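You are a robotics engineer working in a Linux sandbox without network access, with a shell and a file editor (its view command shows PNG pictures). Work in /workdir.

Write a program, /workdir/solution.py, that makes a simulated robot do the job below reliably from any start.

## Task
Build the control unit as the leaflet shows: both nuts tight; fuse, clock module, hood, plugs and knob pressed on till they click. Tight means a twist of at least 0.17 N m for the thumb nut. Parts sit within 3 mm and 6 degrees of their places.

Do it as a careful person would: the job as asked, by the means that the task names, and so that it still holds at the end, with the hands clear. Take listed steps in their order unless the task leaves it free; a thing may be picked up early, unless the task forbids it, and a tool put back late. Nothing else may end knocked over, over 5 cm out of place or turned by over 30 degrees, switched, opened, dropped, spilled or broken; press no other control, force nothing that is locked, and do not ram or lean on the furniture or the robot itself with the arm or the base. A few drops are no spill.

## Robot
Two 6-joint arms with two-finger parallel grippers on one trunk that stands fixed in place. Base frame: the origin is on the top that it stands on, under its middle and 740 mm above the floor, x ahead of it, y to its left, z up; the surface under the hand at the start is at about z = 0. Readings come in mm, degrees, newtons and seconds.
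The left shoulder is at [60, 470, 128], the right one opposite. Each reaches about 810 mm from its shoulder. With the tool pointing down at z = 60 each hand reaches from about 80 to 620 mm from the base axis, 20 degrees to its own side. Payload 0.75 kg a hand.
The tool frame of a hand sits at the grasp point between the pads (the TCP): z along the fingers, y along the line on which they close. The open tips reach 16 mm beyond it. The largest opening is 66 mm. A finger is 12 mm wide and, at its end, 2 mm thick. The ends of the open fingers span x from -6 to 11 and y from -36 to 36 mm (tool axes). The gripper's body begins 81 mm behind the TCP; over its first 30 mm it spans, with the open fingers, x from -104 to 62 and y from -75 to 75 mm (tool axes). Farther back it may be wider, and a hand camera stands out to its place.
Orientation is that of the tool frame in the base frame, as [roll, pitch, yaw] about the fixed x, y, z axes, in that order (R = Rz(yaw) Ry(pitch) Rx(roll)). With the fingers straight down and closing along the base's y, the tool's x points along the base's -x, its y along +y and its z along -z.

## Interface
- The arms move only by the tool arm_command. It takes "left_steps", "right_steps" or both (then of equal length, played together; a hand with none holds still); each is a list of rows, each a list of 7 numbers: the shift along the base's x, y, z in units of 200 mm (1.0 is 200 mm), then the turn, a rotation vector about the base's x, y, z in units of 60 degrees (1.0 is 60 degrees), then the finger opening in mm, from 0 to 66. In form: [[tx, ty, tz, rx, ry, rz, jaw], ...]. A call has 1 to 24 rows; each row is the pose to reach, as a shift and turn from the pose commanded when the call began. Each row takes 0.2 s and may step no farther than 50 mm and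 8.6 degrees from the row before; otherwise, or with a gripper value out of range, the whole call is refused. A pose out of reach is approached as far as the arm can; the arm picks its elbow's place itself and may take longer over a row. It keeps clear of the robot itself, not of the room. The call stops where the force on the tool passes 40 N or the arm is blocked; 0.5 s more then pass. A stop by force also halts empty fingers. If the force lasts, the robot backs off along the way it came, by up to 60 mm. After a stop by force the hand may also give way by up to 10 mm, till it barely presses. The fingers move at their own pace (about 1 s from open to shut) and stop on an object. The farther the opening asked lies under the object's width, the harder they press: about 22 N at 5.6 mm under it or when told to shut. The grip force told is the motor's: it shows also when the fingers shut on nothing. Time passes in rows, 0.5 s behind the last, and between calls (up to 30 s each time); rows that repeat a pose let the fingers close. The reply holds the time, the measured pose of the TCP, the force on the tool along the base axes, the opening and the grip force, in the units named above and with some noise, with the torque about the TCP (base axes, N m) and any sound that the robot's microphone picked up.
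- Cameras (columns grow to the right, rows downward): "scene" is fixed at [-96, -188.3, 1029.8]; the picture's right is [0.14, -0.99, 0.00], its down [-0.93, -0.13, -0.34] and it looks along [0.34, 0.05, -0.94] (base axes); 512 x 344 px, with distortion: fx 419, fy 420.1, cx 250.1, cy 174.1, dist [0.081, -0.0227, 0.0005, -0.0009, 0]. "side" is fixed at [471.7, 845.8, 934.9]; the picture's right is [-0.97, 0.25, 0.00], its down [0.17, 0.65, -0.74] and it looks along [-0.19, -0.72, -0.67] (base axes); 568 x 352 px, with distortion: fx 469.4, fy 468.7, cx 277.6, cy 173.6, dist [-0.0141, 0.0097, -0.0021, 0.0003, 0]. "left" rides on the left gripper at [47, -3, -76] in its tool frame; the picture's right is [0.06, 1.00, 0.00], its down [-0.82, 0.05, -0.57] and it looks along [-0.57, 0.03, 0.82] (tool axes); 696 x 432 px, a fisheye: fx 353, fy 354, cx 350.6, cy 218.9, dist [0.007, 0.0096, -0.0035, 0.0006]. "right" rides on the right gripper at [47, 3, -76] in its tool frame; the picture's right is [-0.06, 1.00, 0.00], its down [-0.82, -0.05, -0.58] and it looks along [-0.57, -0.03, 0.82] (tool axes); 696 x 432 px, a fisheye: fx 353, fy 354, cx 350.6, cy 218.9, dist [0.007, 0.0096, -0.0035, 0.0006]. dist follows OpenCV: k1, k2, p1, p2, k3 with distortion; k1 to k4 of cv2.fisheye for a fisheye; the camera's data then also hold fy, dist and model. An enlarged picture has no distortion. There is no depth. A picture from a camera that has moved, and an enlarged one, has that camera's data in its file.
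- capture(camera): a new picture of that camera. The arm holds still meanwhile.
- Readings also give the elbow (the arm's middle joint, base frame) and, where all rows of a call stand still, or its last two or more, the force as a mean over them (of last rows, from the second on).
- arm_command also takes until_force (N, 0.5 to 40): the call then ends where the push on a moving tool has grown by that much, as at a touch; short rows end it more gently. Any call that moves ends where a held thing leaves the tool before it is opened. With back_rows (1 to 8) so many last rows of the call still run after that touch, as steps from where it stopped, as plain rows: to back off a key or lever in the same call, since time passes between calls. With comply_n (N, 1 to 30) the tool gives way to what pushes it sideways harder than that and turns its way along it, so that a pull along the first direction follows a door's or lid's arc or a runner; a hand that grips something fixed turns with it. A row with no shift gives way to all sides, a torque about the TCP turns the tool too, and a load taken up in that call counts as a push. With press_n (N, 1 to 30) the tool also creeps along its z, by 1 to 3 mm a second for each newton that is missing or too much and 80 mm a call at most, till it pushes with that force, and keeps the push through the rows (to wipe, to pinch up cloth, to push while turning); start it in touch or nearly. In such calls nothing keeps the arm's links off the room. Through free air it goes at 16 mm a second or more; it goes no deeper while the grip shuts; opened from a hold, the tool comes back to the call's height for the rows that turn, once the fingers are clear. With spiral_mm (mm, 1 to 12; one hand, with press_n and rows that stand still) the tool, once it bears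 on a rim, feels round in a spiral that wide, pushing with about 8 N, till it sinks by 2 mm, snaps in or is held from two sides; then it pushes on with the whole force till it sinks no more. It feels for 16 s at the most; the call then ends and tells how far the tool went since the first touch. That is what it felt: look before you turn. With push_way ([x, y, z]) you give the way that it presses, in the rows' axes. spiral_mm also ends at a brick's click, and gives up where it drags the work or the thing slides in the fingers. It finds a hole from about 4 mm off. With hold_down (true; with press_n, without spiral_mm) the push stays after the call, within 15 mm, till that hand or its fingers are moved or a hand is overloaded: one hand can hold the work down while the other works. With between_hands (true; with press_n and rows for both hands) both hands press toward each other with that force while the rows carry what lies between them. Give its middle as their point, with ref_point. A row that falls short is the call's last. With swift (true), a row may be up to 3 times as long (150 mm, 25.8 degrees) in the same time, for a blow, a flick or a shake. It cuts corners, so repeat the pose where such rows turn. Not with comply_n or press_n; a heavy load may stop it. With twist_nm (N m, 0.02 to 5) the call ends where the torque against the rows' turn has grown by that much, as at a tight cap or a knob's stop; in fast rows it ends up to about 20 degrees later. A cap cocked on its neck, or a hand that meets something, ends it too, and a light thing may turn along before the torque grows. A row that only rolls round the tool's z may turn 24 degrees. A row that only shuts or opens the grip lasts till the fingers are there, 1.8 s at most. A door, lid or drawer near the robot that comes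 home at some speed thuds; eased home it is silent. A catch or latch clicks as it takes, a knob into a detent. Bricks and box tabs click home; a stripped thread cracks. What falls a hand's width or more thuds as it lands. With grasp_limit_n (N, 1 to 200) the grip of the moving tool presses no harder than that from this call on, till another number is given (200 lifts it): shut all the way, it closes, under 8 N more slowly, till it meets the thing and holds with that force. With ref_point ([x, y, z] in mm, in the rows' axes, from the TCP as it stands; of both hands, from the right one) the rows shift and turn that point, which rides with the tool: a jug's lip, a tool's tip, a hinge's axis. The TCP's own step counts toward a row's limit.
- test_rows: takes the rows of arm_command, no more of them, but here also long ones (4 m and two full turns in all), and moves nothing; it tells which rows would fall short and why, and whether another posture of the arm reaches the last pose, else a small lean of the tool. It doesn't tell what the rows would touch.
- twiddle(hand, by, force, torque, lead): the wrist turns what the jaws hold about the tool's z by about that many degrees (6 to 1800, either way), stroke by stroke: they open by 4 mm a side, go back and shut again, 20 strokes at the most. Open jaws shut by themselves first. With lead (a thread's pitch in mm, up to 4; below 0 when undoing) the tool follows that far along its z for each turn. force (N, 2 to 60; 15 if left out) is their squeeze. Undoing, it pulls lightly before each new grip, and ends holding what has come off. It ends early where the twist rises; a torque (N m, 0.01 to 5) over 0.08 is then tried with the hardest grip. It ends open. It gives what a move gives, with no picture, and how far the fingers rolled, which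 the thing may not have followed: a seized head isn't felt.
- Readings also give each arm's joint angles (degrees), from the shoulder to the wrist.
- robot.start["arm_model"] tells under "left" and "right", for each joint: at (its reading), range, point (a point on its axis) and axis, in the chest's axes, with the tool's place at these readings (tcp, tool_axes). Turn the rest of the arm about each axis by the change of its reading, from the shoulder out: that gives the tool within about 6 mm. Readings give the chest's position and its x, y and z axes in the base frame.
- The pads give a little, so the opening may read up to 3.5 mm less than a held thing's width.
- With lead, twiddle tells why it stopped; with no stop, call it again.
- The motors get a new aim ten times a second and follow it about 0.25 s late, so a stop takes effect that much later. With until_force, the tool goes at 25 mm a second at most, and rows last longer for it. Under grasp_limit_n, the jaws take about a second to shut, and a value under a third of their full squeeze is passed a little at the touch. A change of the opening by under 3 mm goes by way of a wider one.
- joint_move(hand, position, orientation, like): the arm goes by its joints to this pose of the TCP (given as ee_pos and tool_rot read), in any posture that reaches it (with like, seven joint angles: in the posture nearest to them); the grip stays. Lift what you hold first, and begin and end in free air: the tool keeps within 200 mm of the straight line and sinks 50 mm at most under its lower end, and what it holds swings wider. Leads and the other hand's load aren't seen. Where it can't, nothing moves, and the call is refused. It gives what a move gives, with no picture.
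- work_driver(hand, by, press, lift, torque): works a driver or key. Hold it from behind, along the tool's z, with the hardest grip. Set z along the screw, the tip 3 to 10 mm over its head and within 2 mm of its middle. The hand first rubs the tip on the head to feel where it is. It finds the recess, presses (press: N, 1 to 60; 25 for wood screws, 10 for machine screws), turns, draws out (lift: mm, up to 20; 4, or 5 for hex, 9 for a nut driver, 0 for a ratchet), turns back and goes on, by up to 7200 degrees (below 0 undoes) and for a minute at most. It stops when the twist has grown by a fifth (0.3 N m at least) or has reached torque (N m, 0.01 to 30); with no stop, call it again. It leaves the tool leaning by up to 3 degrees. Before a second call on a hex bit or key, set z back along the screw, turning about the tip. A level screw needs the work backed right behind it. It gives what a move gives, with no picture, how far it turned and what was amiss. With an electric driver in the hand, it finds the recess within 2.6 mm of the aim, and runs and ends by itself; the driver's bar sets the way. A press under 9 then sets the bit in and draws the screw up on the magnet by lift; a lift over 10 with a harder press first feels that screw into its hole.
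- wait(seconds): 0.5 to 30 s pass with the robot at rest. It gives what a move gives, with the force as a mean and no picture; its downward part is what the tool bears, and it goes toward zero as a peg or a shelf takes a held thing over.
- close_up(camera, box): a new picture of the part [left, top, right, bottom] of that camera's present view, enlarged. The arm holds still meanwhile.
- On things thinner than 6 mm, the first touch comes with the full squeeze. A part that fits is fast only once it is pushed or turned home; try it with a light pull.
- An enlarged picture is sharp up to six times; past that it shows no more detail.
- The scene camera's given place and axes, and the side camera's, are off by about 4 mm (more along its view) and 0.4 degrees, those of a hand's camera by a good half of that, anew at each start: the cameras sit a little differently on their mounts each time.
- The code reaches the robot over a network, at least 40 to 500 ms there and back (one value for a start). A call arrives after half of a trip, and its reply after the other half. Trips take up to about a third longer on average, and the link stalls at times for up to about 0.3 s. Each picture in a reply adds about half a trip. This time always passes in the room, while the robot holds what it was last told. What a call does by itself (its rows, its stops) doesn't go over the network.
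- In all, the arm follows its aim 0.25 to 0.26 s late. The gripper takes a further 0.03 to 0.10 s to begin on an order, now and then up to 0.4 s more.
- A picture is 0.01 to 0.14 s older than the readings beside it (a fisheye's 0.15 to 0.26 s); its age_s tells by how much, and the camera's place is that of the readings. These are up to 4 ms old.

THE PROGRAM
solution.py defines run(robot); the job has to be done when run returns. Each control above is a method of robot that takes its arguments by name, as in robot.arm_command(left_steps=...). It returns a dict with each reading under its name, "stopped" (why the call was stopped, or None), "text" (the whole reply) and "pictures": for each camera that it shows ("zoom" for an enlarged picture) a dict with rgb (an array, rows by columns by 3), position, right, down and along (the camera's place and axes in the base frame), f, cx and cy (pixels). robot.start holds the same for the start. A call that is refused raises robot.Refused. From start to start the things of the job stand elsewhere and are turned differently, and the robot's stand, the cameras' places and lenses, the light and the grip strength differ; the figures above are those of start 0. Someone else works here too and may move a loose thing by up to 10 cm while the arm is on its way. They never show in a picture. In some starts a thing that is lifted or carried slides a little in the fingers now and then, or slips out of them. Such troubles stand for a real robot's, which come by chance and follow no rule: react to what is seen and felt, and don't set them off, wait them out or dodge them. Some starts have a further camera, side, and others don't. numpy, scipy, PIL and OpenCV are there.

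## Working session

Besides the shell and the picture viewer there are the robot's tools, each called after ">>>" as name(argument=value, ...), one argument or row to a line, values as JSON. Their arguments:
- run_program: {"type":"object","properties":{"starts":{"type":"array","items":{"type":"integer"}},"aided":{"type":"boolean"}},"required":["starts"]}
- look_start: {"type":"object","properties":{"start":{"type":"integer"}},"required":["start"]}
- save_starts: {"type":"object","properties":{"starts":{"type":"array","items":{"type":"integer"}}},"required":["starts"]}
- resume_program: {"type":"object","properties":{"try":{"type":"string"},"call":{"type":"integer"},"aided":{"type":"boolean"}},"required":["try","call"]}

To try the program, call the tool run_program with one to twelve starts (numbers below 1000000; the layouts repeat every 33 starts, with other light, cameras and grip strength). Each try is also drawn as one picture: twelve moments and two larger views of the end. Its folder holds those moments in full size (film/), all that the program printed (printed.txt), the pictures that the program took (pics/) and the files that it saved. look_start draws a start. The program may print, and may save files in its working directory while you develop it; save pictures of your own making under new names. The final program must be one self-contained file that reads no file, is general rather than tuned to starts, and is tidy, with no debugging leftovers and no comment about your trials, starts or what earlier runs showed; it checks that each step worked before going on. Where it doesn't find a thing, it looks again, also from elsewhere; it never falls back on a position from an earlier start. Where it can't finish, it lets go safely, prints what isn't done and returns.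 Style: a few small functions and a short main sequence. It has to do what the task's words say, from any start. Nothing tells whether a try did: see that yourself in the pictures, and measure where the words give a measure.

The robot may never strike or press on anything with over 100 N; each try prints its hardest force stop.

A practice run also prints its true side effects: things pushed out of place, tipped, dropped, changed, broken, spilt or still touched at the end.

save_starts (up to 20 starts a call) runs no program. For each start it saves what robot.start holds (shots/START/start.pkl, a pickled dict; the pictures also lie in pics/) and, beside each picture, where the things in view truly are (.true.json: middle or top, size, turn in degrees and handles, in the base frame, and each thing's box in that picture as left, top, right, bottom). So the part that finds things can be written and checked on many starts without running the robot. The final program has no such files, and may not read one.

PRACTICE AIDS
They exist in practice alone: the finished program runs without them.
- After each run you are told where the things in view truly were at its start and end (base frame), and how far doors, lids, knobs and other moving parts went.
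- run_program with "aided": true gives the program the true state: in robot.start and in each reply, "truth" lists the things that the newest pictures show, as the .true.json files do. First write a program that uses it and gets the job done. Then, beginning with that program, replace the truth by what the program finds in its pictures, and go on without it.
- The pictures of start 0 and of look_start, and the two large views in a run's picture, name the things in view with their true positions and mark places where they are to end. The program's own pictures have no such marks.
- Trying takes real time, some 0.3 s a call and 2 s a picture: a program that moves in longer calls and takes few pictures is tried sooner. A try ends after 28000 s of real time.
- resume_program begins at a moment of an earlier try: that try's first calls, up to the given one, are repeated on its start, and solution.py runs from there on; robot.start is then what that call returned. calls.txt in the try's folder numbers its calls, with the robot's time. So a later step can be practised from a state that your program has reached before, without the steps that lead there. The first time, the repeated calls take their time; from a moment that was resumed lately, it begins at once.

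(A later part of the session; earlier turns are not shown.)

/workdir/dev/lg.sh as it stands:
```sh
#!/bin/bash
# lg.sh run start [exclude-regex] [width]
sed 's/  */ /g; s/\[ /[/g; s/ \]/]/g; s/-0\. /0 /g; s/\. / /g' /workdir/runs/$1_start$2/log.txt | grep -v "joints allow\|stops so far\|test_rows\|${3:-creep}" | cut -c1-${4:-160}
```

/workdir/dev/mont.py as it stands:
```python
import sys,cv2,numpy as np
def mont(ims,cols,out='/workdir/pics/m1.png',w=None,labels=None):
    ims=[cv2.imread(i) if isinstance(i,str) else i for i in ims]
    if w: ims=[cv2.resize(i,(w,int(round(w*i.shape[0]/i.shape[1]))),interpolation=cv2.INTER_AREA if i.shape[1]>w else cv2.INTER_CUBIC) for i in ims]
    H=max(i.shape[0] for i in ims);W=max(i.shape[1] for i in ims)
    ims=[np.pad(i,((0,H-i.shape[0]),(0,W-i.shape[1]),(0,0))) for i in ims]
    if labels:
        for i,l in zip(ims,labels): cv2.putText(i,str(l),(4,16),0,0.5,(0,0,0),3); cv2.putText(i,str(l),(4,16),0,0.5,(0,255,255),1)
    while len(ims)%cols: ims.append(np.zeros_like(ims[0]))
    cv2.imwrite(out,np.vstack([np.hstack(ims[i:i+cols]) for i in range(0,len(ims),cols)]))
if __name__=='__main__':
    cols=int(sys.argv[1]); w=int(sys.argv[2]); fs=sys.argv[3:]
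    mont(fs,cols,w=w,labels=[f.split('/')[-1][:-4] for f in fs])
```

```bash
cd /workdir && cp -r src bak/src_run022 && dev/lg.sh 022 9 "creep\|bear" 200 | awk '/checkpoint 9 /{f=1} /checkpoint 11 /{f=0} f' | head -130
```

```text
checkpoint 9 call 498 clock 790.40
examine right [-0.1 -0.4 -0.2 -0.4 -2.8 -1.] tilt 0.14 0.39 0.38 [p68]
hover [0.3 -0.1 0 0 0 0.] 0.84 tilt 0.14 [-1.2 3.2 20.5] [p69]
shut [-0.3 -0.1 -1 0.1 -0.2 0.] 22.20 23.80
in hand [-0.1 0.3 0.1 -0.1 -0.5 -0.2] 0.82 22.20 [p70]
track [0.2 0 0.3 0.1 -0.1 -0.2] 0.73 [p71]
guide [-0.4 0 0 0 0 -0.] 0.68
 close in 0.83 [0.9 -0.1 -0.4 0.6 0.5 0.4]
 close in 0.42 [-0.5 0.2 0.2 -0.1 -0.4 0.1]
in hand [0 0 0.1 0 -0.2 -0.] 0.78 22.20 [p72]
probe [-0.1 -0.1 4.9 0.2 -0.4 0.2] [3.3 3.3] [-0.9, -0.1, 9.9]
home 4.91 [-0.9, -0.1, 9.9]
track [0.1 -1 -0.2 -0.1 -0.2 -0.] 0.74 [p73]
placed [-0.4 0.9 4.5 0.1 0 4.4] 0.80 0.26 [p74]
track [0.5 0.7 0.2 0 0.2 0.] 0.79 [p75]
nut 0 330 [-0.1 0.1 5.2 0.1 0 -0.] 0.80 [p76]
 grip [0.1 0.6 0 0.1 0 -0.2] 22.70 [0.1, 1.8, 2.9] -0.040
 press [0.1 0.6 0.] [0.7, 1.7, 9.2] -0.040
 rolled 328.62 None [0.2 1 -1.5] [1.7, 2.1, 8.7] 0.030
track [-0.5 -1 0.1 -0.1 0.1 0.5] 0.77 [p77]
nut 1 330 [-0.2 0.1 3.9 -0.4 -0.1 -0.] 0.74 [p78]
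 grip [-0.9 0.3 2.1 -0.3 0.2 0.9] 22.80 [-0.2, 0.0, 0.0] -0.110
 press [-0.8 0.4 2.] [0.3, 1.4, 5.4] -0.060
 rolled 329.21 None [-0.3 -1.3 1.2] [0.4, 1.2, 8.5] 0.050
track [0.5 -0.8 0 0.2 0 -0.2] 0.67 [p79]
nut 2 330 [-0.4 0.1 2.8 -0.2 0 0.] 0.76 [p80]
 grip [0.2 0.6 2.4 -0.1 0.4 1.2] 22.70 [1.8, 3.6, 3.6] -0.040
 press [0.2 0.7 2.4] [2.4, 3.2, 6.3] 0.000
 rolled 328.86 None [0.3 1.1 1.1] [2.2, 5.7, 6.3] 0.110
track [0.2 -0.3 0.2 0 0.1 -0.5] 0.78 [p81]
nut 3 330 [-0.3 0.4 2 -0.3 0 0.] 0.77 [p82]
 grip [-0.6 0.4 1.8 -0.3 0.1 1.1] 22.60 [0.9, 3.8, 2.7] -0.070
 press [-0.5 0.4 1.8] [2.0, 2.7, 7.8] -0.040
 rolled 328.51 None [-0.2 -0.9 1.] [1.9, 3.2, 7.1] 0.090
track [-0.2 -1.4 0.3 0 0 -0.1] 0.83 [p83]
nut 4 330 [-0.1 0.2 1.1 -0.2 0.1 0.] 0.84 [p84]
 grip [0.2 0.7 2.4 0 0.1 1.2] 22.70 [2.3, 4.1, 3.6] -0.060
 press [0.2 0.7 2.4] [2.2, 2.8, 7.3] -0.060
 rolled 328.75 None [0.2 -0.3 1.9] [0.8, 2.3, 7.2] 0.070
track [0.5 -1.3 -0.1 -0.1 0 -0.8] 0.81 [p85]
nut 5 330 [-0.2 0.1 0.2 -0.3 -0.1 0.] 0.80 [p86]
 grip [-1 -0.6 1.6 -0.6 0.6 0.3] 22.80 [1.9, 3.3, -1.1] 0.040
 press [-0.7 -0.4 1.5] [1.9, 3.3, 3.2] 0.030
 rolled 328.77 None [-0.3 -1.5 1.8] [1.8, 2.6, 4.9] 0.080
track [-0.2 -2.3 0.1 0.1 -0.1 -2.4] 0.69 [p87]
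nut 6 330 [-0.3 0.3 -1.1 -0.2 0.1 0.] 0.81 [p88]
 grip [-0.1 0.1 2.2 -0.7 0.2 1.4] 22.60 [2.4, 4.8, 0.8] -0.050
 press [-0.1 0.1 2.1] [1.7, 3.3, 4.4] -0.110
 ** stopped in row 5 (right hand): the torque grew by the amount asked; the commanded pose is now the measured one
 rolled 212.91 stopped in row 5 (right hand): the torque grew by the amount asked; the commanded pose is now the measured one [-1.7 -2.9 2.] [-2.6, -1.7, -0.5] -0.180
 tighten 215.76 [-0.5, -2.0, 15.0] 0.340
track [0.4 -0.8 -0.5 -0.2 0.1 -1.9] 0.76 [p89]
placed [-0.2 0.2 -1.1 -0.5 -0.8 3.3] 0.77 0.54 [p90]
checkpoint 10 call 653 clock 1042.20
examine left [0.2 0.2 -1.7 -5 -12.6 -178.5] tilt 0.95 0.42 0.44 [p91]
hover [0.4 -0.3 0 0 0 0.] 0.79 tilt 0.95 [2.5 -2.3 20.5] [p92]
shut [-1.7 0.2 -1.3 -0.1 0.1 0.2] 22.40 23.80
in hand [-0.2 0.5 -0.4 -0.1 -0.8 0.2] 0.80 22.40 [p93]
track [-0.6 -0.4 -0.2 -0.1 0 -0.] 0.54 [p94]
guide [0 0 0 0 0 0.] 0.53
 close in 0.52 [0.6 0.3 -0.3 -0.6 0.6 0.3]
in hand [0.2 0 -0.7 0.1 -0.2 0.3] 0.83 22.40 [p95]
probe [-1.1 0 4.9 -0.7 0.8 -0.1] [3.4 3.1] [3.4, -9.5, 4.5]
home 4.89 [2.5, -6.5, 8.5]
track [0 0.2 0.1 0.1 -0.2 0.4] 0.65 [p96]
placed [-0.2 0.3 5.2 -0.9 -0.5 -2.1] 0.77 0.64 [p97]
track [0.4 0.8 0.1 0 0 -0.1] 0.75 [p98]
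nut 0 330 [0 0.2 5.8 0 -0.2 0.] 0.73 [p99]
 grip [0 -0.2 0.1 0.2 0.1 0.1] 23.00 [-1.1, -2.3, 2.1] 0.060
 press [0 -0.1 0.1] [0.5, 0.5, 7.7] 0.030
 rolled 328.65 None [0.1 0.2 -1.4] [0.3, 2.8, 8.0] 0.070
track [0.3 0 0 0.1 0.1 0.2] 0.77 [p100]
nut 1 330 [-0.3 0.2 3.7 -0.1 0 0.] 0.82 [p101]
 grip [0.4 0.6 3.1 -0.1 -0.2 0.5] 22.40 [0.4, 3.0, 3.2] 0.040
 press [0.4 0.6 3.] [1.6, 4.9, 7.1] 0.090
 rolled 329.86 None [0.1 1.1 1.9] [-0.5, 3.9, 3.7] 0.060
track [1 0.3 0 0 0 0.7] 0.82 [p102]
nut 2 330 [-0.3 0.2 3.2 -0.2 -0.1 -0.] 0.80 [p103]
 grip [-0.2 0 1.9 -0.5 0.6 1.] 22.30 [0.6, 5.4, -0.1] -0.100
 press [-0.2 0 1.9] [0.1, 5.3, 5.7] -0.020
 rolled 328.46 None [0.5 -0.5 1.9] [0.2, 4.6, 4.9] 0.100
track [0.3 -2.7 -0.1 0 0.1 0.6] 0.71 [p104]
nut 3 330 [-0.4 0.1 2 -0.1 0.1 -0.] 0.75 [p105]
 grip [-0.6 0.8 2.1 -0.4 -0.2 1.] 22.10 [-0.1, 1.8, 1.9] 0.030
 press [-0.6 0.9 2.1] [1.3, 2.5, 5.0] 0.010
 rolled 329.25 None [-1.7 -0.2 1.] [1.5, 2.8, 7.3] 0.080
track [-3.1 -4.9 0.2 0 -0.1 -3.8] 0.77 [p106]
nut 4 330 [-0.3 0.3 1.1 -0.3 0.1 -0.] 0.77 [p107]
 grip [-0.2 1.1 3.4 -0.5 -0.1 0.5] 22.00 [0.7, 3.3, 2.9] 0.050
 press [-0.2 1.1 3.4] [1.5, 5.1, 6.3] 0.030
 rolled 329.08 None [-0.2 -0.2 2.1] [1.1, 3.0, 6.4] 0.120
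track [-1.8 -4.2 0.1 0 -0.1 -3.] 0.75 [p108]
nut 5 330 [-0.2 0.1 0.1 -0.2 0 -0.] 0.75 [p109]
 grip [0 0.6 2.8 -0.3 -0.1 1.] 22.20 [0.3, 4.0, 1.7] -0.020
 press [0 0.7 2.7] [1.6, 4.0, 7.0] -0.060
 rolled 329.00 None [-0.7 0.1 1.4] [-0.1, 3.2, 6.3] 0.080
track [-1.3 -2.4 0 0.2 -0.1 -2.1] 0.76 [p110]
nut 6 330 [-0.2 0.3 -0.5 0 0 0.] 0.71 [p111]
 grip [0.1 0.9 2.5 -0.3 0.1 1.2] 22.30 [-0.4, 4.2, 3.3] -0.050
 press [0.1 1 2.5] [0.6, 4.6, 7.4] -0.060
 ** stopped in row 5 (right hand): the torque grew by the amount asked; the commanded pose is now the measured one
 rolled 212.74 stopped in row 5 (right hand): the torque grew by the amount asked; the commanded pose is now the measured one [-0.7 -0.6 1.9] [1.3, 3.9, 2.0] -0.310
 tighten 214.88 [-1.1, -3.7, 12.7] 0.320
track [-1.6 -1.8 -0.3 0 0.1 -2.5] 0.80 [p112]
placed [0 0.5 -1.3 0 0.3 -1.7] 0.80 0.38 [p113]
```

```bash
cd /workdir && for s in 0 2 6 7; do echo "== $s"; dev/lg.sh 022 $s "creep\|bear" 200 | awk '/checkpoint 9 /{f=1} /checkpoint 11 /{f=0} f' | grep "^nut\|rolled\|tighten\|TROUB\|^track\|checkp" | sed 's/stopped in row.*measured one/STOP/' | awk '/^track/{t=$2" "$3" "$7; next} /^nut/{printf "%s | n%s st%s z=%s |", t, $2,$3,$6; next} /rolled/{print $2,$3,$(NF-3),$(NF-2),$(NF-1),$NF; next} {print}' | cut -c1-150; done
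```

```text
== 0
checkpoint 9 call 543 clock 785.30
[0.9 -0.1 0.1] | n0 st330 z=5.5 |329.02 None [0.0, 4.0, 8.1] 0.080
[-0.5 1.2 0.7] | n1 st330 z=4 |329.21 None [0.3, 1.4, 5.3] 0.110
[0.9 0.7 0.1] | n2 st330 z=3.2 |329.46 None [1.8, 2.7, 6.0] 0.110
[-0.6 -0.5 -0.6] | n3 st330 z=2.5 |329.17 None [0.9, 3.4, 5.4] 0.090
[-0.2 1 0.5] | n4 st330 z=0.9 |328.73 None [0.1, 4.7, 6.9] 0.140
[0.6 0.6 -0.2] | n5 st330 z=0.3 |328.60 None [-0.4, 4.3, 4.5] 0.110
[0.2 -1.8 1.3] | n6 st330 z=-0.8 |298.53 STOP [-1.0, 2.2, -0.2] -0.030
 tighten 301.14 [0.2, -2.1, 12.6] 0.100
 tighten 305.07 [-0.1, 2.5, 14.1] 0.090
 tighten 309.24 [-0.6, 1.3, 14.8] 0.120
 tighten 313.09 [-0.2, 2.0, 14.7] 0.110
 tighten 316.97 [-1.0, 1.1, 13.5] 0.120
 tighten 320.99 [-0.1, 4.1, 9.6] 0.090
 tighten 324.47 [0.7, 3.1, 8.3] 0.160
 tighten 328.35 [0.7, 2.8, 9.0] 0.150
 tighten 332.69 [-0.1, 2.7, 8.7] 0.120
 tighten 336.51 [0.5, 4.8, 9.3] 0.110
 tighten 338.31 [0.8, 1.4, 7.7] 0.620
checkpoint 10 call 710 clock 1036.80
[1 0.2 -0.1] | n0 st330 z=4.9 |329.43 None [0.8, 2.7, 3.6] 0.070
[-0.1 -1.5 1.4] | n1 st330 z=3.2 |329.21 None [3.0, 6.2, 3.3] 0.080
[-2.5 0.5 -3.4] | n2 st330 z=2.4 |328.94 None [1.8, 3.2, 5.9] 0.100
[-0.1 -1.3 -1.4] | n3 st330 z=1.5 |328.81 None [1.9, 4.7, 1.9] 0.090
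[-1.4 0.9 -5.5] | n4 st330 z=0.2 |329.21 None [1.2, 4.3, 8.2] 0.120
[1.2 1.1 -0.3] | n5 st330 z=-0.6 |329.42 None [2.4, 4.8, 5.5] 0.120
[-0.4 -1.2 0.4] | n6 st330 z=-1.1 |317.81 STOP [-1.8, -1.7, -1.8] -0.080
[1.1 12.4 0.7] | n7 st330 z=-0.8 |329.00 None [0.7, -0.3, 4.3] 0.100
[0.6 -0.3 -1.] | n8 st330 z=-0.8 |328.95 None [4.4, 8.1, 2.1] 0.110
[-0.2 0.2 -1.6] | n9 st330 z=-1.8 |329.39 None [2.1, 4.7, 0.2] 0.040
[-0.4 0.3 -1.3] | n10 st330 z=-2.1 |328.97 None [3.8, 7.1, 1.7] 0.040
[-0.6 1.1 -0.3] | n11 st330 z=-2.7 |328.94 None [1.8, 2.3, 1.1] 0.050
TROUBLE nut: the nut does not get tight
[1 0.1 0.] | n0 st330 z=-0.4 |50.15 STOP [-0.2, 1.1, -1.5] -0.270
 tighten 52.66 [-0.7, -2.3, 13.5] 0.400
== 2
checkpoint 9 call 538 clock 873.60
[0.2 -0.4 -0.1] | n0 st330 z=4.7 |329.18 None [1.5, 1.8, 6.6] 0.120
[-0.5 0.9 1.1] | n1 st330 z=4 |329.13 None [0.6, 2.0, 6.5] 0.090
[0.3 -4.4 -0.5] | n2 st330 z=3.1 |328.73 None [2.5, 3.3, 4.9] 0.110
[1.4 -2.8 1.2] | n3 st330 z=2.2 |328.66 None [1.9, 3.4, 3.6] 0.070
[0.8 -3.4 0.5] | n4 st330 z=1.4 |329.09 None [2.7, 1.8, 5.2] 0.120
[0.1 0.6 -0.2] | n5 st330 z=0.5 |329.24 None [2.9, 4.4, 5.1] 0.040
[-0.2 -0.1 -0.3] | n6 st330 z=-0.5 |214.20 STOP [1.6, 1.5, 1.0] -0.290
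 tighten 216.34 [-2.2, -5.1, 13.8] 0.460
checkpoint 10 call 686 clock 1118.70
[0.5 -0.7 -0.] | n0 st330 z=5.4 |329.12 None [7.0, 7.4, 3.5] 0.080
TROUBLE nut: the unit is not where it was
[0.3 -1.3 0.] | n0 st330 z=4.4 |328.88 None [4.6, 5.9, 5.1] 0.110
[-2.3 -0.9 -1.2] | n1 st330 z=3.7 |329.24 None [6.6, 4.7, 0.6] 0.070
[-0.1 -0.7 -0.] | n2 st330 z=2.2 |329.17 None [5.1, 4.9, 5.7] 0.070
[0.7 -1.1 1.] | n3 st330 z=1.6 |329.44 None [6.6, 5.1, 0.6] 0.090
[0.8 -0.8 0.2] | n4 st330 z=0.8 |329.28 None [3.6, 3.5, 8.8] 0.090
[0.8 -0.1 -0.] | n5 st330 z=-0.1 |303.55 STOP [-3.2, -3.2, -1.8] -0.240
 tighten 305.28 [1.0, -1.0, 13.3] 0.450
== 6
checkpoint 9 call 552 clock 872.60
[0.3 0.7 -0.3] | n0 st330 z=6.3 |329.50 None [-0.1, -1.1, 4.6] 0.130
[4.3 1 3.6] | n1 st330 z=4.4 |329.06 None [1.3, -6.9, 6.2] 0.060
[-1 -0.7 -0.9] | n2 st330 z=3.8 |328.73 None [1.7, -2.6, 5.5] 0.080
[-1.4 1 -0.3] | n3 st330 z=3.7 |329.55 None [2.3, -3.6, 6.2] 0.050
[-3.3 1.1 -2.1] | n4 st330 z=1.9 |328.09 None [0.1, -1.5, 1.6] 0.080
[-2.9 2.7 -0.4] | n5 st330 z=0.8 |328.71 None [1.6, -2.7, 3.9] 0.090
[-2.6 2.5 -0.1] | n6 st330 z=-0.5 |310.04 STOP [-0.1, 1.0, -0.8] -0.080
 tighten 313.16 [-2.2, 4.1, 9.7] 0.120
 tighten 317.06 [-0.6, -0.2, 11.2] 0.090
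 tighten 321.11 [-1.4, 0.5, 12.0] 0.060
 tighten 325.26 [0.5, -1.8, 12.3] 0.080
 tighten 329.01 [-2.0, 2.4, 8.2] 0.110
 tighten 332.72 [-2.1, 1.7, 8.2] 0.110
 tighten 336.68 [-2.1, 2.4, 8.3] 0.080
 tighten 340.73 [-0.7, -1.5, 9.8] 0.090
 tighten 340.85 [1.3, -3.4, 11.4] 0.090
 tighten 341.01 [0.7, 0.2, 10.5] 0.090
 tighten 341.02 [2.7, -1.6, 10.6] 0.030
 tighten 341.11 [2.4, 0.1, 9.9] 0.100
[-6.9 4.1 0.] | n7 st330 z=-0.5 |8.76 STOP [-0.7, 3.3, 0.2] -0.260
 tighten 11.67 [-2.4, 2.8, 12.9] 0.150
 tighten 15.41 [-1.6, 2.0, 13.5] 0.180
 tighten 19.24 [-0.2, 0.5, 13.9] 0.210
 tighten 23.46 [-1.5, 2.7, 14.1] 0.190
 tighten 27.50 [-1.7, 0.8, 14.7] 0.220
 tighten 31.30 [-2.3, 0.9, 13.2] 0.210
 tighten 35.50 [-1.2, -0.4, 14.6] 0.220
 tighten 38.90 [-2.8, 3.9, 11.9] 0.270
checkpoint 10 call 748 clock 1181.60
[-0.7 -0.8 -0.2] | n0 st330 z=4.5 |328.56 None [-0.1, 1.8, 6.4] 0.100
[-0.9 -0.5 1.1] | n1 st330 z=3.8 |328.65 None [0.5, 0.3, 4.0] 0.030
[8.1 -3.8 -5.6] | n2 st330 z=3.3 |329.06 None [-0.3, 1.2, 2.5] 0.100
[3 -1.7 -2.4] | n3 st330 z=2.1 |329.06 None [0.8, 0.1, 6.0] 0.080
[5.9 -3.9 -4.1] | n4 st330 z=1.2 |329.40 None [-0.7, 0.2, 6.5] 0.080
[0.9 -0.3 -0.7] | n5 st330 z=0.6 |329.40 None [1.1, 4.4, 6.0] 0.080
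[0.4 -0.6 -0.3] | n6 st330 z=-0.3 |328.71 None [3.1, 6.7, 3.7] 0.290
TROUBLE nut: the unit is not where it was
[0.7 0.6 -0.2] | n0 st330 z=-1.6 |6.01 STOP [-0.2, 1.8, 0.0] -0.050
 tighten 8.74 [-1.7, -4.6, 14.1] 0.100
 tighten 12.72 [-0.8, -0.4, 14.2] 0.120
 tighten 16.49 [-0.8, -3.6, 10.7] 0.210
 tighten 20.08 [-0.5, -2.7, 9.9] 0.430
== 7
checkpoint 9 call 612 clock 913.30
[1.1 -0.2 0.] | n0 st330 z=4.9 |328.71 None [0.8, 3.0, 7.8] 0.030
[-1.5 -0.5 1.2] | n1 st330 z=4.3 |328.97 None [-0.8, 1.1, 7.6] 0.110
[3.9 -2 -2.4] | n2 st330 z=3.4 |329.25 None [1.8, 2.3, 7.0] 0.070
[3.8 -1.7 -2.5] | n3 st330 z=2.6 |329.51 None [1.4, 3.0, 7.3] 0.060
[2.5 -1.2 -1.7] | n4 st330 z=1.3 |329.14 None [0.4, 1.7, 3.1] 0.030
[0.3 -0.6 0.4] | n5 st330 z=1 |328.83 None [1.3, 4.1, 6.3] 0.130
[-0.7 -1.9 1.] | n6 st330 z=-0.6 |223.93 STOP [-0.3, 0.0, 0.2] -0.240
 tighten 226.25 [-1.5, -4.6, 12.1] 0.320
checkpoint 10 call 766 clock 1143.70
[-0.3 -0.3 -0.1] | n0 st330 z=5.8 |328.90 None [4.2, -6.9, 5.5] 0.070
[1.9 0.6 2.8] | n1 st330 z=4.5 |329.13 None [4.2, -6.8, 3.7] 0.100
[1.7 4.4 -3.9] | n2 st330 z=3.1 |329.18 None [5.5, -6.4, 2.1] 0.120
[1.5 6.1 -3.9] | n3 st330 z=2.8 |328.94 None [1.9, -3.1, 1.7] 0.080
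[-0.5 3.4 -0.8] | n4 st330 z=1.9 |328.93 None [-0.6, 1.8, 0.0] 0.110
[-2.8 1.3 2.] | n5 st330 z=0.5 |329.32 None [2.6, -5.3, 6.2] 0.080
[-3.1 0 1.] | n6 st330 z=-0.9 |259.76 STOP [0.2, 0.4, 0.1] -0.250
 tighten 262.04 [-1.5, 1.0, 10.4] 0.330
TROUBLE nut: the unit is not where it was
[-0.6 -0.6 -0.] | n0 st330 z=0 |5.22 STOP [1.0, -0.7, 1.9] -0.230
 tighten 7.44 [0.1, -0.1, 12.7] 0.240
 tighten 11.32 [-0.1, -0.3, 12.2] 0.300
```

```bash
cd /workdir && dev/lg.sh 022 0 "creep\|bear" 170 | sed 's/stopped in row.*measured one/STOP/' | awk '/^nut 6 /{f=1} /checkpoint 11 /{f=0} f' | grep -v "tighten\|grip\|press" | awk 'NR<9 || NR>33' | head -60
```

```text
nut 6 330 [-0.2 0.1 -0.8 -0.1 -0.1 0.] 0.74 [p91]
 ** STOP
 rolled 298.53 STOP [-6.5 6.2 3.4] [-1.0, 2.2, -0.2] -0.030
track [3.2 -7 0.1 0.4 0.1 -0.4] 0.32 0.46 0.23 0.71 0.31 0.23 0.20 0.20 0.71 [p92]
placed [0.2 0.7 -1.1 1.9 -0.4 1.1] 0.71 0.63 [p93]
checkpoint 10 call 710 clock 1036.80
examine left [0.7 -0.3 -0.3 -3.1 -0.3 -61.2] tilt 0.12 0.54 0.55 [p94]
hover [-0.3 0.5 0 0 0 0.] 0.84 tilt 0.12 [3.4 0.5 20.5] [p95]
 rolled 329.21 None [0.8 3.6 4.2] [1.2, 4.3, 8.2] 0.120
track [1.2 1.1 -0.1 0 0 -0.3] 0.64 [p111]
nut 5 330 [-0.2 0.2 -0.6 -0.3 0 0.] 0.76 [p112]
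 rolled 329.42 None [-0.3 1.1 0.6] [2.4, 4.8, 5.5] 0.120
track [-0.4 -1.2 0 -0.1 0 0.4] 0.79 [p113]
nut 6 330 [-0.1 0.2 -1.1 -0.2 0.1 -0.] 0.85 [p114]
 ** STOP
 rolled 317.81 STOP [-2.3 5.5 2.6] [-1.8, -1.7, -1.8] -0.080
track [1.1 12.4 0.1 -0.1 0 0.7] 0.27 0.18 0.24 0.20 0.28 0.20 0.17 0.31 0.15 [p115]
nut 7 330 [0 -0.2 -0.8 0.1 0 -0.] 0.12 [p116]
 rolled 329.00 None [4.5 -2.5 -4.5] [0.7, -0.3, 4.3] 0.100
track [0.6 -0.3 0 0 0 -1.] 0.34 0.28 0.26 0.24 0.25 0.25 0.19 0.23 0.22 [p117]
nut 8 330 [0 0.1 -0.8 0 0 -0.] 0.14 [p118]
 rolled 328.95 None [3.1 -1.2 -4.7] [4.4, 8.1, 2.1] 0.110
track [-0.2 0.2 -0.1 0 0 -1.6] 0.38 0.30 0.23 0.24 0.25 0.26 0.21 0.22 0.22 [p119]
nut 9 330 [0 0.1 -1.8 0 0 0.] 0.13 [p120]
 rolled 329.39 None [-3.3 1.6 -3.5] [2.1, 4.7, 0.2] 0.040
track [-0.4 0.3 0.1 0.1 0 -1.3] 0.38 0.26 0.26 0.26 0.30 0.26 0.22 0.21 0.22 [p121]
nut 10 330 [-0.1 0.1 -2.1 0 0 -0.] 0.10 [p122]
 rolled 328.97 None [-3.9 3.6 -3.] [3.8, 7.1, 1.7] 0.040
track [-0.6 1.1 -0.1 0 0 -0.3] 0.37 0.25 0.26 0.27 0.29 0.25 0.19 0.23 0.23 [p123]
nut 11 330 [0 0.1 -2.7 0.1 0 -0.] 0.12 [p124]
 rolled 328.94 None [2.7 -2 -4.1] [1.8, 2.3, 1.1] 0.050
TROUBLE nut: the nut does not get tight
survey -0.43 tray:0.44 foam:0.46 rack:0.55 hood:0.68 gree:0.59 knob:0.47 oran:0.42 nut:0.21
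track [0.5 0.2 0.4 0.2 -0.5 -0.1] 0.69 [p125]
placed [0.1 -0.3 -0.2 -1.5 0.4 4.8] 0.76 0.29 [p126]
track [1 0.1 0.1 0.3 0 0.] 0.78 [p127]
nut 0 330 [0.5 0 -0.4 -0.2 -0.1 0.] 0.72 [p128]
 ** STOP
 rolled 50.15 STOP [4.2 -1.6 -0.8] [-0.2, 1.1, -1.5] -0.270
track [-2.5 -1.8 0.1 0 0 1.8] 0.70 [p129]
placed [0.1 0.1 -1.2 -0.1 0.6 3.8] 0.81 0.56 [p130]
```

```bash
cd /workdir/runs/022_start0 && python3 ../../dev/mont.py 3 480 p091* p092* p114* p115* p117* p125*; ls film | head -20; grep -n "" calls.txt | sed -n '700,704p' | cut -c1-250
```

```text
00_0s.png
01_53s.png
02_122s.png
03_196s.png
04_310s.png
05_427s.png
06_653s.png
07_851s.png
08_1047s.png
09_1292s.png
10_1528s.png
11_1828s.png
700:700 1025.7 s arm_command
701:701 1026.9 s arm_command
702:702 1028.1 s arm_command
703:703 1029.5 s arm_command
704:704 1030.7 s arm_command
```

View /workdir/pics/m1.png

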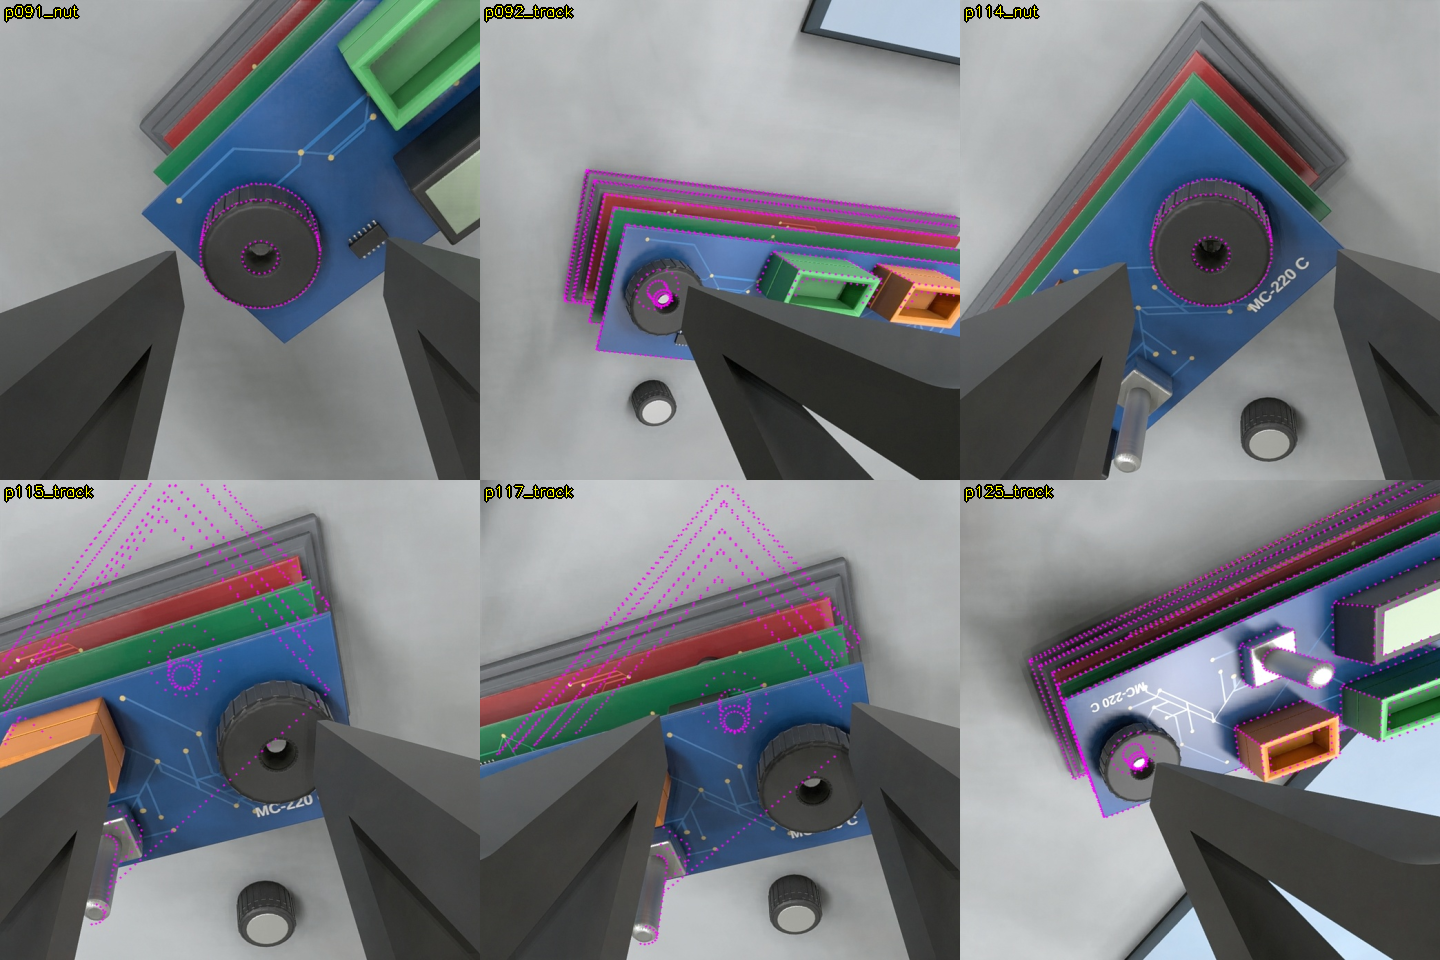

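```bash
cd /workdir && dev/lg.sh 022 9 "xxx" 120 | awk '/^nut 1 /{f=1} /^nut 2 /{exit} f'; for s in 3 4 11 5; do echo "== $s"; dev/lg.sh 022 $s "creep\|bear" 150 | tail -12; done
```

```text
nut 1 330 [-0.2 0.1 3.9 -0.4 -0.1 -0.] 0.74 [p78]
 creep [1.2 0 -7.7 0.9 -0.6 -0.7] [0.7 -1.]
 creep [0.8 -0.1 -7.1 0.8 -0.5 -0.7] [0.4 -0.8]
 creep [0.6 -0.6 -6.3 0.5 -0.3 -0.8] [-0.1 -0.8]
 creep [0.6 -0.6 -2.1 0.3 -0.2 -0.9] [-0.1 -0.8]
 grip [-0.9 0.3 2.1 -0.3 0.2 0.9] 22.80 [-0.2, 0.0, 0.0] -0.110
 press [-0.8 0.4 2.] [0.3, 1.4, 5.4] -0.060
 rolled 329.21 None [-0.3 -1.3 1.2] [0.4, 1.2, 8.5] 0.050
track [0.5 -0.8 0 0.2 0 -0.2] 0.67 [p79]
== 3
in hand [0.2 0.7 -0.7 0 -0.3 -0.] 0.72 18.20 [p30]
track [0.5 -0.3 0.4 0 -0.1 -0.1] 0.55 [p31]
guide [-0.3 -0.2 0 0 0 0.1] 0.59
 close in 1.98 [0.4 0.8 0.1 0.9 -0.4 -0.5]
 close in 0.58 [0.1 -0.1 -0.3 -0.2 -0.2 -0.3]
in hand [-0.2 0 0.1 0.3 0.1 0.] 0.70 18.20 [p32]
probe [-0.4 -0.5 27.6 -0.4 -0.4 -0.3] [6.2 5.5] [0.4, 0.5, 1.4]
home 0.84 [-0.3, -0.5, 2.2]
track [-6.8 0.1 -0.1 0 0.1 0.2] 0.21 0.11 0.08 0.22 0.22 0.09 0.29 0.19 0.15 [p33]
placed [-1.1 -0.2 0.7 0.3 1.9 0.1] 0.21 0.09 [p34]
TROUBLE logic board: the logic board is not home
TROUBLE logic board: the unit is not to be seen
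== 4
shut [-0.5 0 -0.4 -0.2 0.2 0.3] 17.90 18.40
in hand [-0.2 -0.1 0.1 0.3 -0.6 0.4] 0.68 17.90 [p36]
track [-0.2 -0.6 0.6 0 -0.1 -0.] 0.65 [p37]
guide [-0.2 -0.4 0 0 0 -0.1] 0.34
 close in 0.45 [-0.2 -0.2 -0.5 1.3 -0.4 0.1]
in hand [0 0.1 0 0.1 0 -0.] 0.68 17.90 [p38]
probe [-0.6 0.2 29.5 1.4 -0.4 -0.] [2.5 5.2] [0.1, 0.0, 2.1]
home 1.06 [0.5, 1.9, 9.3]
track [5.6 -3.5 -0.2 0 0 -0.1] 0.28 0.11 0.08 0.31 0.22 0.12 0.23 0.07 0.24 [p39]
placed [0.7 2.3 0.5 -0.1 1.3 0.1] 0.21 0.13 [p40]
TROUBLE logic board: the logic board is not home
TROUBLE logic board: the unit is not to be seen
== 11
shut [0.3 -0.5 -1 0 -0.1 -0.] 37.20 37.90
in hand [0 0.2 0.3 0.1 -0.1 -0.1] 0.76 37.20 [p62]
track [-0.1 0.1 0.3 0.1 -0.1 0.] 0.68 [p63]
guide [0 0.1 0 0 0 -0.] 0.55
 close in 0.55 [-0.1 0.2 0.8 0.5 -0.1 0.2]
in hand [0 0 0 0 0.1 0.] 0.75 37.20 [p64]
probe [-0.1 0 3.7 0.3 -0.2 0.1] [5.8 6.4] [1.2, 0.1, 2.4]
home 0.18 [1.5, 0.9, 1.9]
track [0.6 12.9 0.4 0 0.1 -0.] 0.31 0.24 0.24 0.27 0.26 0.10 0.22 0.36 0.31 [p65]
placed [-0.1 1.2 -0.6 0.4 -0.6 0.1] 0.30 0.13 [p66]
TROUBLE display board: the display board is not home
TROUBLE display board: the unit is not to be seen
== 5
examine left [0 0.6 -1.1 10.9 -5.4 -2.1] tilt 89.23 0.73 0.75 [p12]
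hover [-0.1 -0.1 0 0 0 0.6] 0.91 tilt 34.25 [0.1 11.9 23.9] [p13]
shut [0.3 0.5 0.6 0.9 -0.4 -0.1] 17.80 18.70
in hand [0.5 0.6 1.1 -0.3 5 0.3] 0.77 17.80 [p14]
track [-0.8 -2.1 -0.3 -0.1 0 -0.] 0.65 [p15]
guide [0 0 0 0 0 -0.] 0.66
 close in 0.62 [-0.7 0 -0.2 0 -0.2 -0.8]
 ** heard: snap
home 0.66 [-2.1, -2.0, 9.5]
track [0.6 1.1 1.4 0.1 -0.1 0.2] 0.47 0.16 0.16 0.26 0.30 0.26 0.24 0.17 0.19 [p16]
placed [1.6 -0.6 3.4 -0.1 -3.7 -1.1] 0.54 0.49 [p17]
TROUBLE fuse: the fuse is not home
```

```bash
cd /workdir && for s in 0 1 2 3 4 5 6 7 9 11; do echo "== $s"; grep "^placed" runs/022_start$s/log.txt | sed 's/  */ /g; s/\[ /[/g; s/ \]/]/g; s/-0\. /0 /g; s/\. / /g; s/placed //' | awk '{printf "z%s o%s a%s | ", $3,$7,$8}'; echo; done
```

```text
== 0
z0.8 o0.67 a0.55 | z4 o0.74 a0.68 | z-0.1 o0.83 a0.62 | z0.3 o0.76 a0.70 | z0.1 o0.76 a0.62 | z1 o0.62 a0.50 | z0.4 o0.55 a0.42 | z-0.1 o0.76 a0.68 | z0.7 o0.74 a0.69 | z-0.3 o0.54 a0.37 | z4.7 o0.79 a0.66 | z-1.1 o0.71 a0.63 | z5.1 o0.71 a0.67 | z-0.2 o0.76 a0.29 | z-1.2 o0.81 a0.56 | z-0.3 o0.75 a0.74 | z0.7 o0.66 a0.55 | z0.8 o0.66 a0.56 | z-1.3 o0.76 a0.64 | 
== 1
z0.7 o0.73 a0.67 | z14.3 o0.39 a0.23 | z1 o0.74 a0.68 | z-0.3 o0.87 a0.78 | z0.6 o0.79 a0.71 | z0.7 o0.70 a0.59 | z1.2 o0.54 a0.44 | z-0.3 o0.84 a0.80 | z-7.3 o0.19 a0.03 | z-0.5 o0.81 a0.72 | z0 o0.71 a0.48 | z4.3 o0.84 a0.55 | z-1.4 o0.79 a0.50 | z1.8 o0.14 a0.01 | 
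== 2
z1.1 o0.69 a0.60 | z-1 o0.75 a0.65 | z0.5 o0.81 a0.73 | z-0.6 o0.76 a0.72 | z0.7 o0.72 a0.61 | z-0.5 o0.52 a0.42 | z0.2 o0.85 a0.77 | z-3.4 o0.16 a0.03 | z-0.4 o0.78 a0.73 | z-0.3 o0.69 a0.44 | z5.1 o0.75 a0.64 | z-1.9 o0.75 a0.57 | z5 o0.73 a0.34 | z4.7 o0.76 a0.60 | z-1.2 o0.73 a0.57 | z1.1 o0.27 a0.09 | z0.7 o0.56 a0.54 | z0.4 o0.79 a0.65 | z2.2 o0.80 a0.67 | z0 o0.79 a0.57 | 
== 3
z0.6 o0.53 a0.45 | z2 o0.78 a0.70 | z1.4 o0.79 a0.71 | z0.5 o0.71 a0.62 | z0.7 o0.21 a0.09 | 
== 4
z0.7 o0.50 a0.42 | z5.1 o0.20 a0.08 | z-1.9 o0.75 a0.65 | z-0.7 o0.84 a0.79 | z-0.6 o0.67 a0.63 | z0.5 o0.21 a0.13 | 
== 5
z1.2 o0.50 a0.43 | z-7 o0.19 a0.17 | z3.4 o0.54 a0.49 | 
== 6
z0.3 o0.67 a0.61 | z1.3 o0.77 a0.70 | z0.8 o0.82 a0.76 | z-0.5 o0.72 a0.65 | z0.8 o0.60 a0.53 | z0.5 o0.47 a0.37 | z1.7 o0.77 a0.66 | z-0.4 o0.83 a0.73 | z1.4 o0.17 a0.00 | z0 o0.67 a0.53 | z7 o0.73 a0.50 | z-0.5 o0.68 a0.51 | z6.9 o0.67 a0.64 | z0.4 o0.80 a0.40 | z-0.8 o0.72 a0.61 | z0.2 o0.75 a0.74 | z2.3 o0.65 a0.53 | z0.3 o0.79 a0.68 | z0.8 o0.74 a0.54 | 
== 7
z0.4 o0.71 a0.63 | z3.3 o0.68 a0.60 | z0.1 o0.78 a0.71 | z1 o0.84 a0.77 | z-0.5 o0.75 a0.68 | z1.4 o0.52 a0.41 | z0.7 o0.56 a0.41 | z0 o0.23 a0.12 | z0 o0.66 a0.61 | z0 o0.79 a0.69 | z0.8 o0.69 a0.50 | z6 o0.76 a0.33 | z-1.3 o0.79 a0.66 | z4.6 o0.78 a0.75 | z-1.1 o0.73 a0.68 | z-0.9 o0.74 a0.59 | 
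== 9
z0.8 o0.73 a0.64 | z2.6 o0.76 a0.63 | z0.5 o0.83 a0.77 | z0.6 o0.79 a0.74 | z0.8 o0.71 a0.58 | z0.9 o0.58 a0.49 | z-7.6 o0.19 a0.08 | z-0.2 o0.81 a0.76 | z1.1 o0.67 a0.62 | z0 o0.73 a0.43 | z4.5 o0.80 a0.26 | z-1.1 o0.77 a0.54 | z5.2 o0.77 a0.64 | z-1.3 o0.80 a0.38 | z-0.2 o0.77 a0.77 | z0.8 o0.84 a0.71 | z1.8 o0.64 a0.53 | z-0.1 o0.75 a0.62 | 
== 11
z1 o0.70 a0.65 | z2.2 o0.81 a0.69 | z0.2 o0.72 a0.63 | z0.7 o0.71 a0.64 | z0.4 o0.62 a0.47 | z1.2 o0.56 a0.43 | z0.4 o0.84 a0.80 | z0.1 o0.83 a0.77 | z-0.6 o0.30 a0.13 | 
```

```bash
cd /workdir && t(){ echo "== $1"; dev/lg.sh 022 $1 "creep" 140 | sed 's/stopped in row.*measured one/STOP/' | grep -B$3 -A$4 "TROUBLE.*$2" | head -${5:-30}; }; t 1 "fuse" 3 6; t 1 "stopped" 14 8; t 2 "spacer is not" 4 4; t 9 "spacer is not" 4 5; t 7 "jams" 14 6; t 7 "hood" 12 1 16;  t 4 missed 5 3; t 5 missed 5 3
```

```text
== 1
placed [0.1 -0.4 0.7 -0.1 0.6 0.2] 0.73 0.67 [p7]
checkpoint 1 call 115 clock 195.40
examine left [0.1 0.1 -3.4 -5.6 4.9 -2.2] tilt 83.00 0.63 0.64 [p8]
TROUBLE fuse: there is no way to grasp the fuse
survey 0.13 tray:0.40 foam:0.52 rack:0.60 hood:0.54 logi:0.58 disp:0.38 cloc:0.66 spac:0.60 nut:0.59 spac:0.58 fuse:0.58 oran:0.58 gree:0.57
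track [-0.8 0.7 -0.3 0.1 0.1 -0.3] 0.74 [p9]
placed [2.3 -3.4 14.3 0.7 -9.9 0.9] 0.39 0.23 [p10]
examine left [-0.4 0 -1.8 -5.1 1 -0.1] tilt 88.69 0.75 0.75 [p11]
hover [0.1 0.5 0 0 0 0.5] 0.86 tilt 2.53 [0.1 14.1 -1.8] [p12]
shut [-0.1 2 0.9 0.3 0.5 -0.] 13.50 14.30
== 1
 bear 0.11 [0.7, -11.4, 0.6]
in hand [0.5 0 -0.7 0.2 0.8 -0.] 0.73 12.70 [p51]
probe [0 0.3 28 -0.1 0.7 -0.7] [3.8 3.9] [0.7, -11.4, 0.6]
 bear 17.86 [-0.2, -8.8, 1.0]
 bear 10.47 [0.1, -0.8, 2.4]
 bear 1.36 [-1.1, -2.0, 3.1]
 bear -0.74 [-0.5, -4.3, 7.3]
home -0.24 [-0.5, -4.3, 7.3]
track [-0.2 -0.5 -0.5 0 -0.2 0.2] 0.88 [p52]
placed [0.8 -0.3 -0.3 -1.5 0.2 1.9] 0.84 0.80 [p53]
checkpoint 7 call 443 clock 709.40
examine left [-14 -3.1 -9.5 -67.2 58.3 72.5] tilt 3.25 0.29 0.39 [p54]
hover [-0.5 -0.6 0 0 0 0.] 0.48 tilt 3.25 [0.6 3.4 24.5] [p55]
 ** stopped in row 2 (left hand): the force on the tool passed its limit at 66 N (the readings are from after the stop); the commanded pose 
TROUBLE spacer: the left arm was stopped: stopped in row 2 (left hand): the force on the tool passed its limit at 66 N (the readings are fro
survey -0.81 tray:0.39 foam:0.52 rack:0.60 hood:0.54 disp:0.39 gree:0.61 nut:0.60 oran:0.59 spac:0.57 knob:0.43 nut:0.24
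track [0 0.4 0.2 0.2 -0.3 -0.2] 0.70 [p56]
placed [-0.8 -2.1 -7.3 0.4 0.9 -1.2] 0.19 0.03 [p57]
examine right [0.6 0.5 -0.7 -0.3 -0.3 1.8] tilt 0.25 0.75 0.75 [p58]
hover [-0.1 0.4 0 0 0 -0.] 0.88 tilt 0.25 [3.3 -0.7 24.5] [p59]
shut [-1.4 0.3 -1.2 0 -0.1 -0.1] 12.80 14
in hand [0.1 0.5 -0.6 0.1 0.3 0.] 0.67 12.50 [p60]
track [-0.4 0.3 1.3 -0.1 -0.1 -0.] 0.74 [p61]
== 2
placed [0.5 0.3 0.2 -0.1 -0.5 -1.9] 0.85 0.77 [p55]
checkpoint 7 call 392 clock 617.60
 ** right hand out of reach, approached as far as the arm can: row 13 (row 13: the arm is stretched; short by 6.0 mm and 8.0 degrees)
examine right [-0.8 12.2 22.7 57.9 -20 -43.] tilt 61.79 0.00 0.09 [p56]
TROUBLE spacer: the spacer is not where it was
survey -0.79 tray:0.43 foam:0.47 rack:0.55 hood:0.57 disp:0.27 spac:0.62 gree:0.51 nut:0.50 nut:0.49 knob:0.42 oran:0.41
track [-0.2 0.2 0.9 0.1 -0.1 -0.1] 0.77 [p57]
placed [0.8 1 -3.4 -1 1.6 -1.7] 0.16 0.03 [p58]
 ** right hand out of reach, approached as far as the arm can: row 13 (row 13: the arm is stretched; short by 3.0 mm and 3.0 degrees)
== 9
track [0.6 0.6 -0.1 -0.1 0.1 -0.] 0.75 [p42]
placed [1.7 -0.7 0.9 0.4 -5.9 -1.5] 0.58 0.49 [p43]
checkpoint 6 call 309 clock 479.10
examine right [0 0 0 0 0 0.] tilt 0.91 0.00 0.00 [p44]
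TROUBLE spacer: the spacer is not where it was
survey 0.99 tray:0.48 foam:0.46 rack:0.53 hood:0.64 disp:0.53 spac:0.62 oran:0.52 spac:0.51 nut:0.44 gree:0.41 knob:0.38 nut:0.34
track [-0.7 -0.1 0.1 0.1 0 0.1] 0.76 [p45]
placed [0.8 0 -7.6 -4.1 2.1 -2.1] 0.19 0.08 [p46]
 ** right hand out of reach, approached as far as the arm can: row 11 (row 11: the arm is stretched; short by 3.0 mm and 3.0 degrees)
examine right [0.6 0.4 0 0.9 -1.6 3.9] tilt 2.51 0.75 0.35 [p47]
== 7
 ** right hand out of reach, approached as far as the arm can: row 10 (row 10: the arm is stretched; short by 4.0 mm and 4.0 degrees)
examine right [-1.5 0.4 0.1 1.6 -0.4 -1.] tilt 1.99 0.59 0.58 [p47]
hover [-0.3 3.9 0 -0.1 0 -0.] 0.67 tilt 26.99 [0.7 -1.1 25.] [p48]
 bear -1.78 [-0.5, 1.8, 1.2]
shut [-0.2 0.6 -2.9 0.9 -0.2 -0.2] 12.70 14
in hand [-0.8 0.1 -0.5 -0.4 5.9 0.3] 0.68 12.70 [p49]
track [0.7 -1.2 0 0 0.1 0.2] 0.70 [p50]
guide [0 0 0 0 0.1 -0.] 0.66
 close in 0.49 [0.2 -0.2 0.1 0 0 -1.1]
 bear 0.54 [0.5, -0.6, 4.1]
in hand [0.1 0 -0.1 0.2 0.6 -0.1] 0.70 12.70 [p51]
probe [0.7 0.4 27.9 -0.1 -0.6 -1.1] [3.9 3.8] [0.5, -0.6, 4.1]
 bear 22.41 [-1.0, -2.6, 14.1]
home 22.91 [-1.0, -2.6, 14.1]
TROUBLE spacer: the spacer jams
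 bear 3.31 [0.4, 2.3, 3.2]
 bear 3.34 [0.3, -1.7, 7.8]
down [1.1 0 1.8 0.8 0 -0.2]
survey -1.29 tray:0.37 foam:0.48 rack:0.53 hood:0.51 disp:0.39 gree:0.58 spac:0.51 nut:0.51 nut:0.51 spac:0.46 oran:0.45 knob:0.44
track [-0.2 0 -0.4 -0.1 0 -0.1] 0.78 [p52]
placed [0.3 0.8 0 1.2 0.3 -3.8] 0.23 0.12 [p53]
== 7
 bear 7.02 [0.2, -0.7, 11.0]
 bear 6.97 [0.6, 0.0, 13.7]
 tighten 7.44 [0.1, -0.1, 12.7] 0.240
 tighten 11.32 [-0.1, -0.3, 12.2] 0.300
track [0.5 -1.1 -0.1 0.2 -0.1 -0.3] 0.73 [p124]
placed [0.3 0.3 -0.9 -0.4 0.3 -1.6] 0.74 0.59 [p125]
checkpoint 11 call 1011 clock 1544.30
examine right [0.3 -0.1 0 0.3 -0.2 -0.2] tilt 0.49 0.60 [p126]
hover [-0.4 0.1 0 0.1 0.1 -0.] 0.88 tilt 0.49 [28.4 0 74.5] [p127]
shut [-0.5 -0.5 -0.6 0 0.2 0.1] 57.20 58
in hand [0.2 0.3 -0.2 0.2 -0.2 -0.1] 0.75 57.20 [p128]
track [6 -6 0 0 0 0.] 0.00 0.00 0.00 0.02 0.00 0.01 0.00 0.00 0.00 [p129]
TROUBLE hood: the unit is not where it was
 ** heard: thud
TROUBLE hood: the unit is not to be seen
== 4
placed [-0.4 1.3 0.7 -0.1 -0.6 -0.1] 0.50 0.42 [p7]
checkpoint 1 call 99 clock 165.10
examine right [0.1 -0.3 -1 -1.5 -1.3 1.4] tilt 88.37 0.75 0.75 [p8]
hover [-0.2 0.6 0 0 0 -0.3] 0.85 tilt 1.69 [0 14.9 5.] [p9]
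shut [1.2 -0.8 1.3 -0.8 -0.1 0.] 18.10 14.30
TROUBLE fuse: the fingers missed the fuse
survey 0.70 tray:0.44 foam:0.47 rack:0.54 hood:0.50 logi:0.46 disp:0.43 spac:0.66 spac:0.65 spac:0.64 spac:0.64 fuse:0.60 nut:0.60 nut:0.59 
track [0.6 0.4 -0.5 0.4 -0.1 -0.2] 0.63 [p10]
placed [0.2 3.5 5.1 2.5 -1 -0.1] 0.20 0.08 [p11]
== 5
placed [0.2 0.2 1.2 0.2 -0.1 -0.3] 0.50 0.43 [p7]
checkpoint 1 call 104 clock 174.50
examine right [-0.3 0 -2.9 3.1 3.4 -1.5] tilt 85.20 0.61 0.60 [p8]
hover [-0.6 -0.3 0 0 0 0.5] 0.85 tilt 4.89 [-0.1 14.6 5.2] [p9]
shut [-0.1 -0.5 3 -0.1 0.2 0.6] 0.00 14.30
TROUBLE fuse: the fingers missed the fuse
survey 0.51 tray:0.40 foam:0.46 rack:0.51 hood:0.53 logi:0.44 disp:0.43 cloc:0.66 nut:0.56 gree:0.55 spac:0.54 nut:0.51 spac:0.51 fuse:0.50 
track [0.9 0.6 0.1 0 0.1 0.1] 0.54 [p10]
placed [2 6.4 -7 0.3 -2.3 -1.3] 0.19 0.17 [p11]
```

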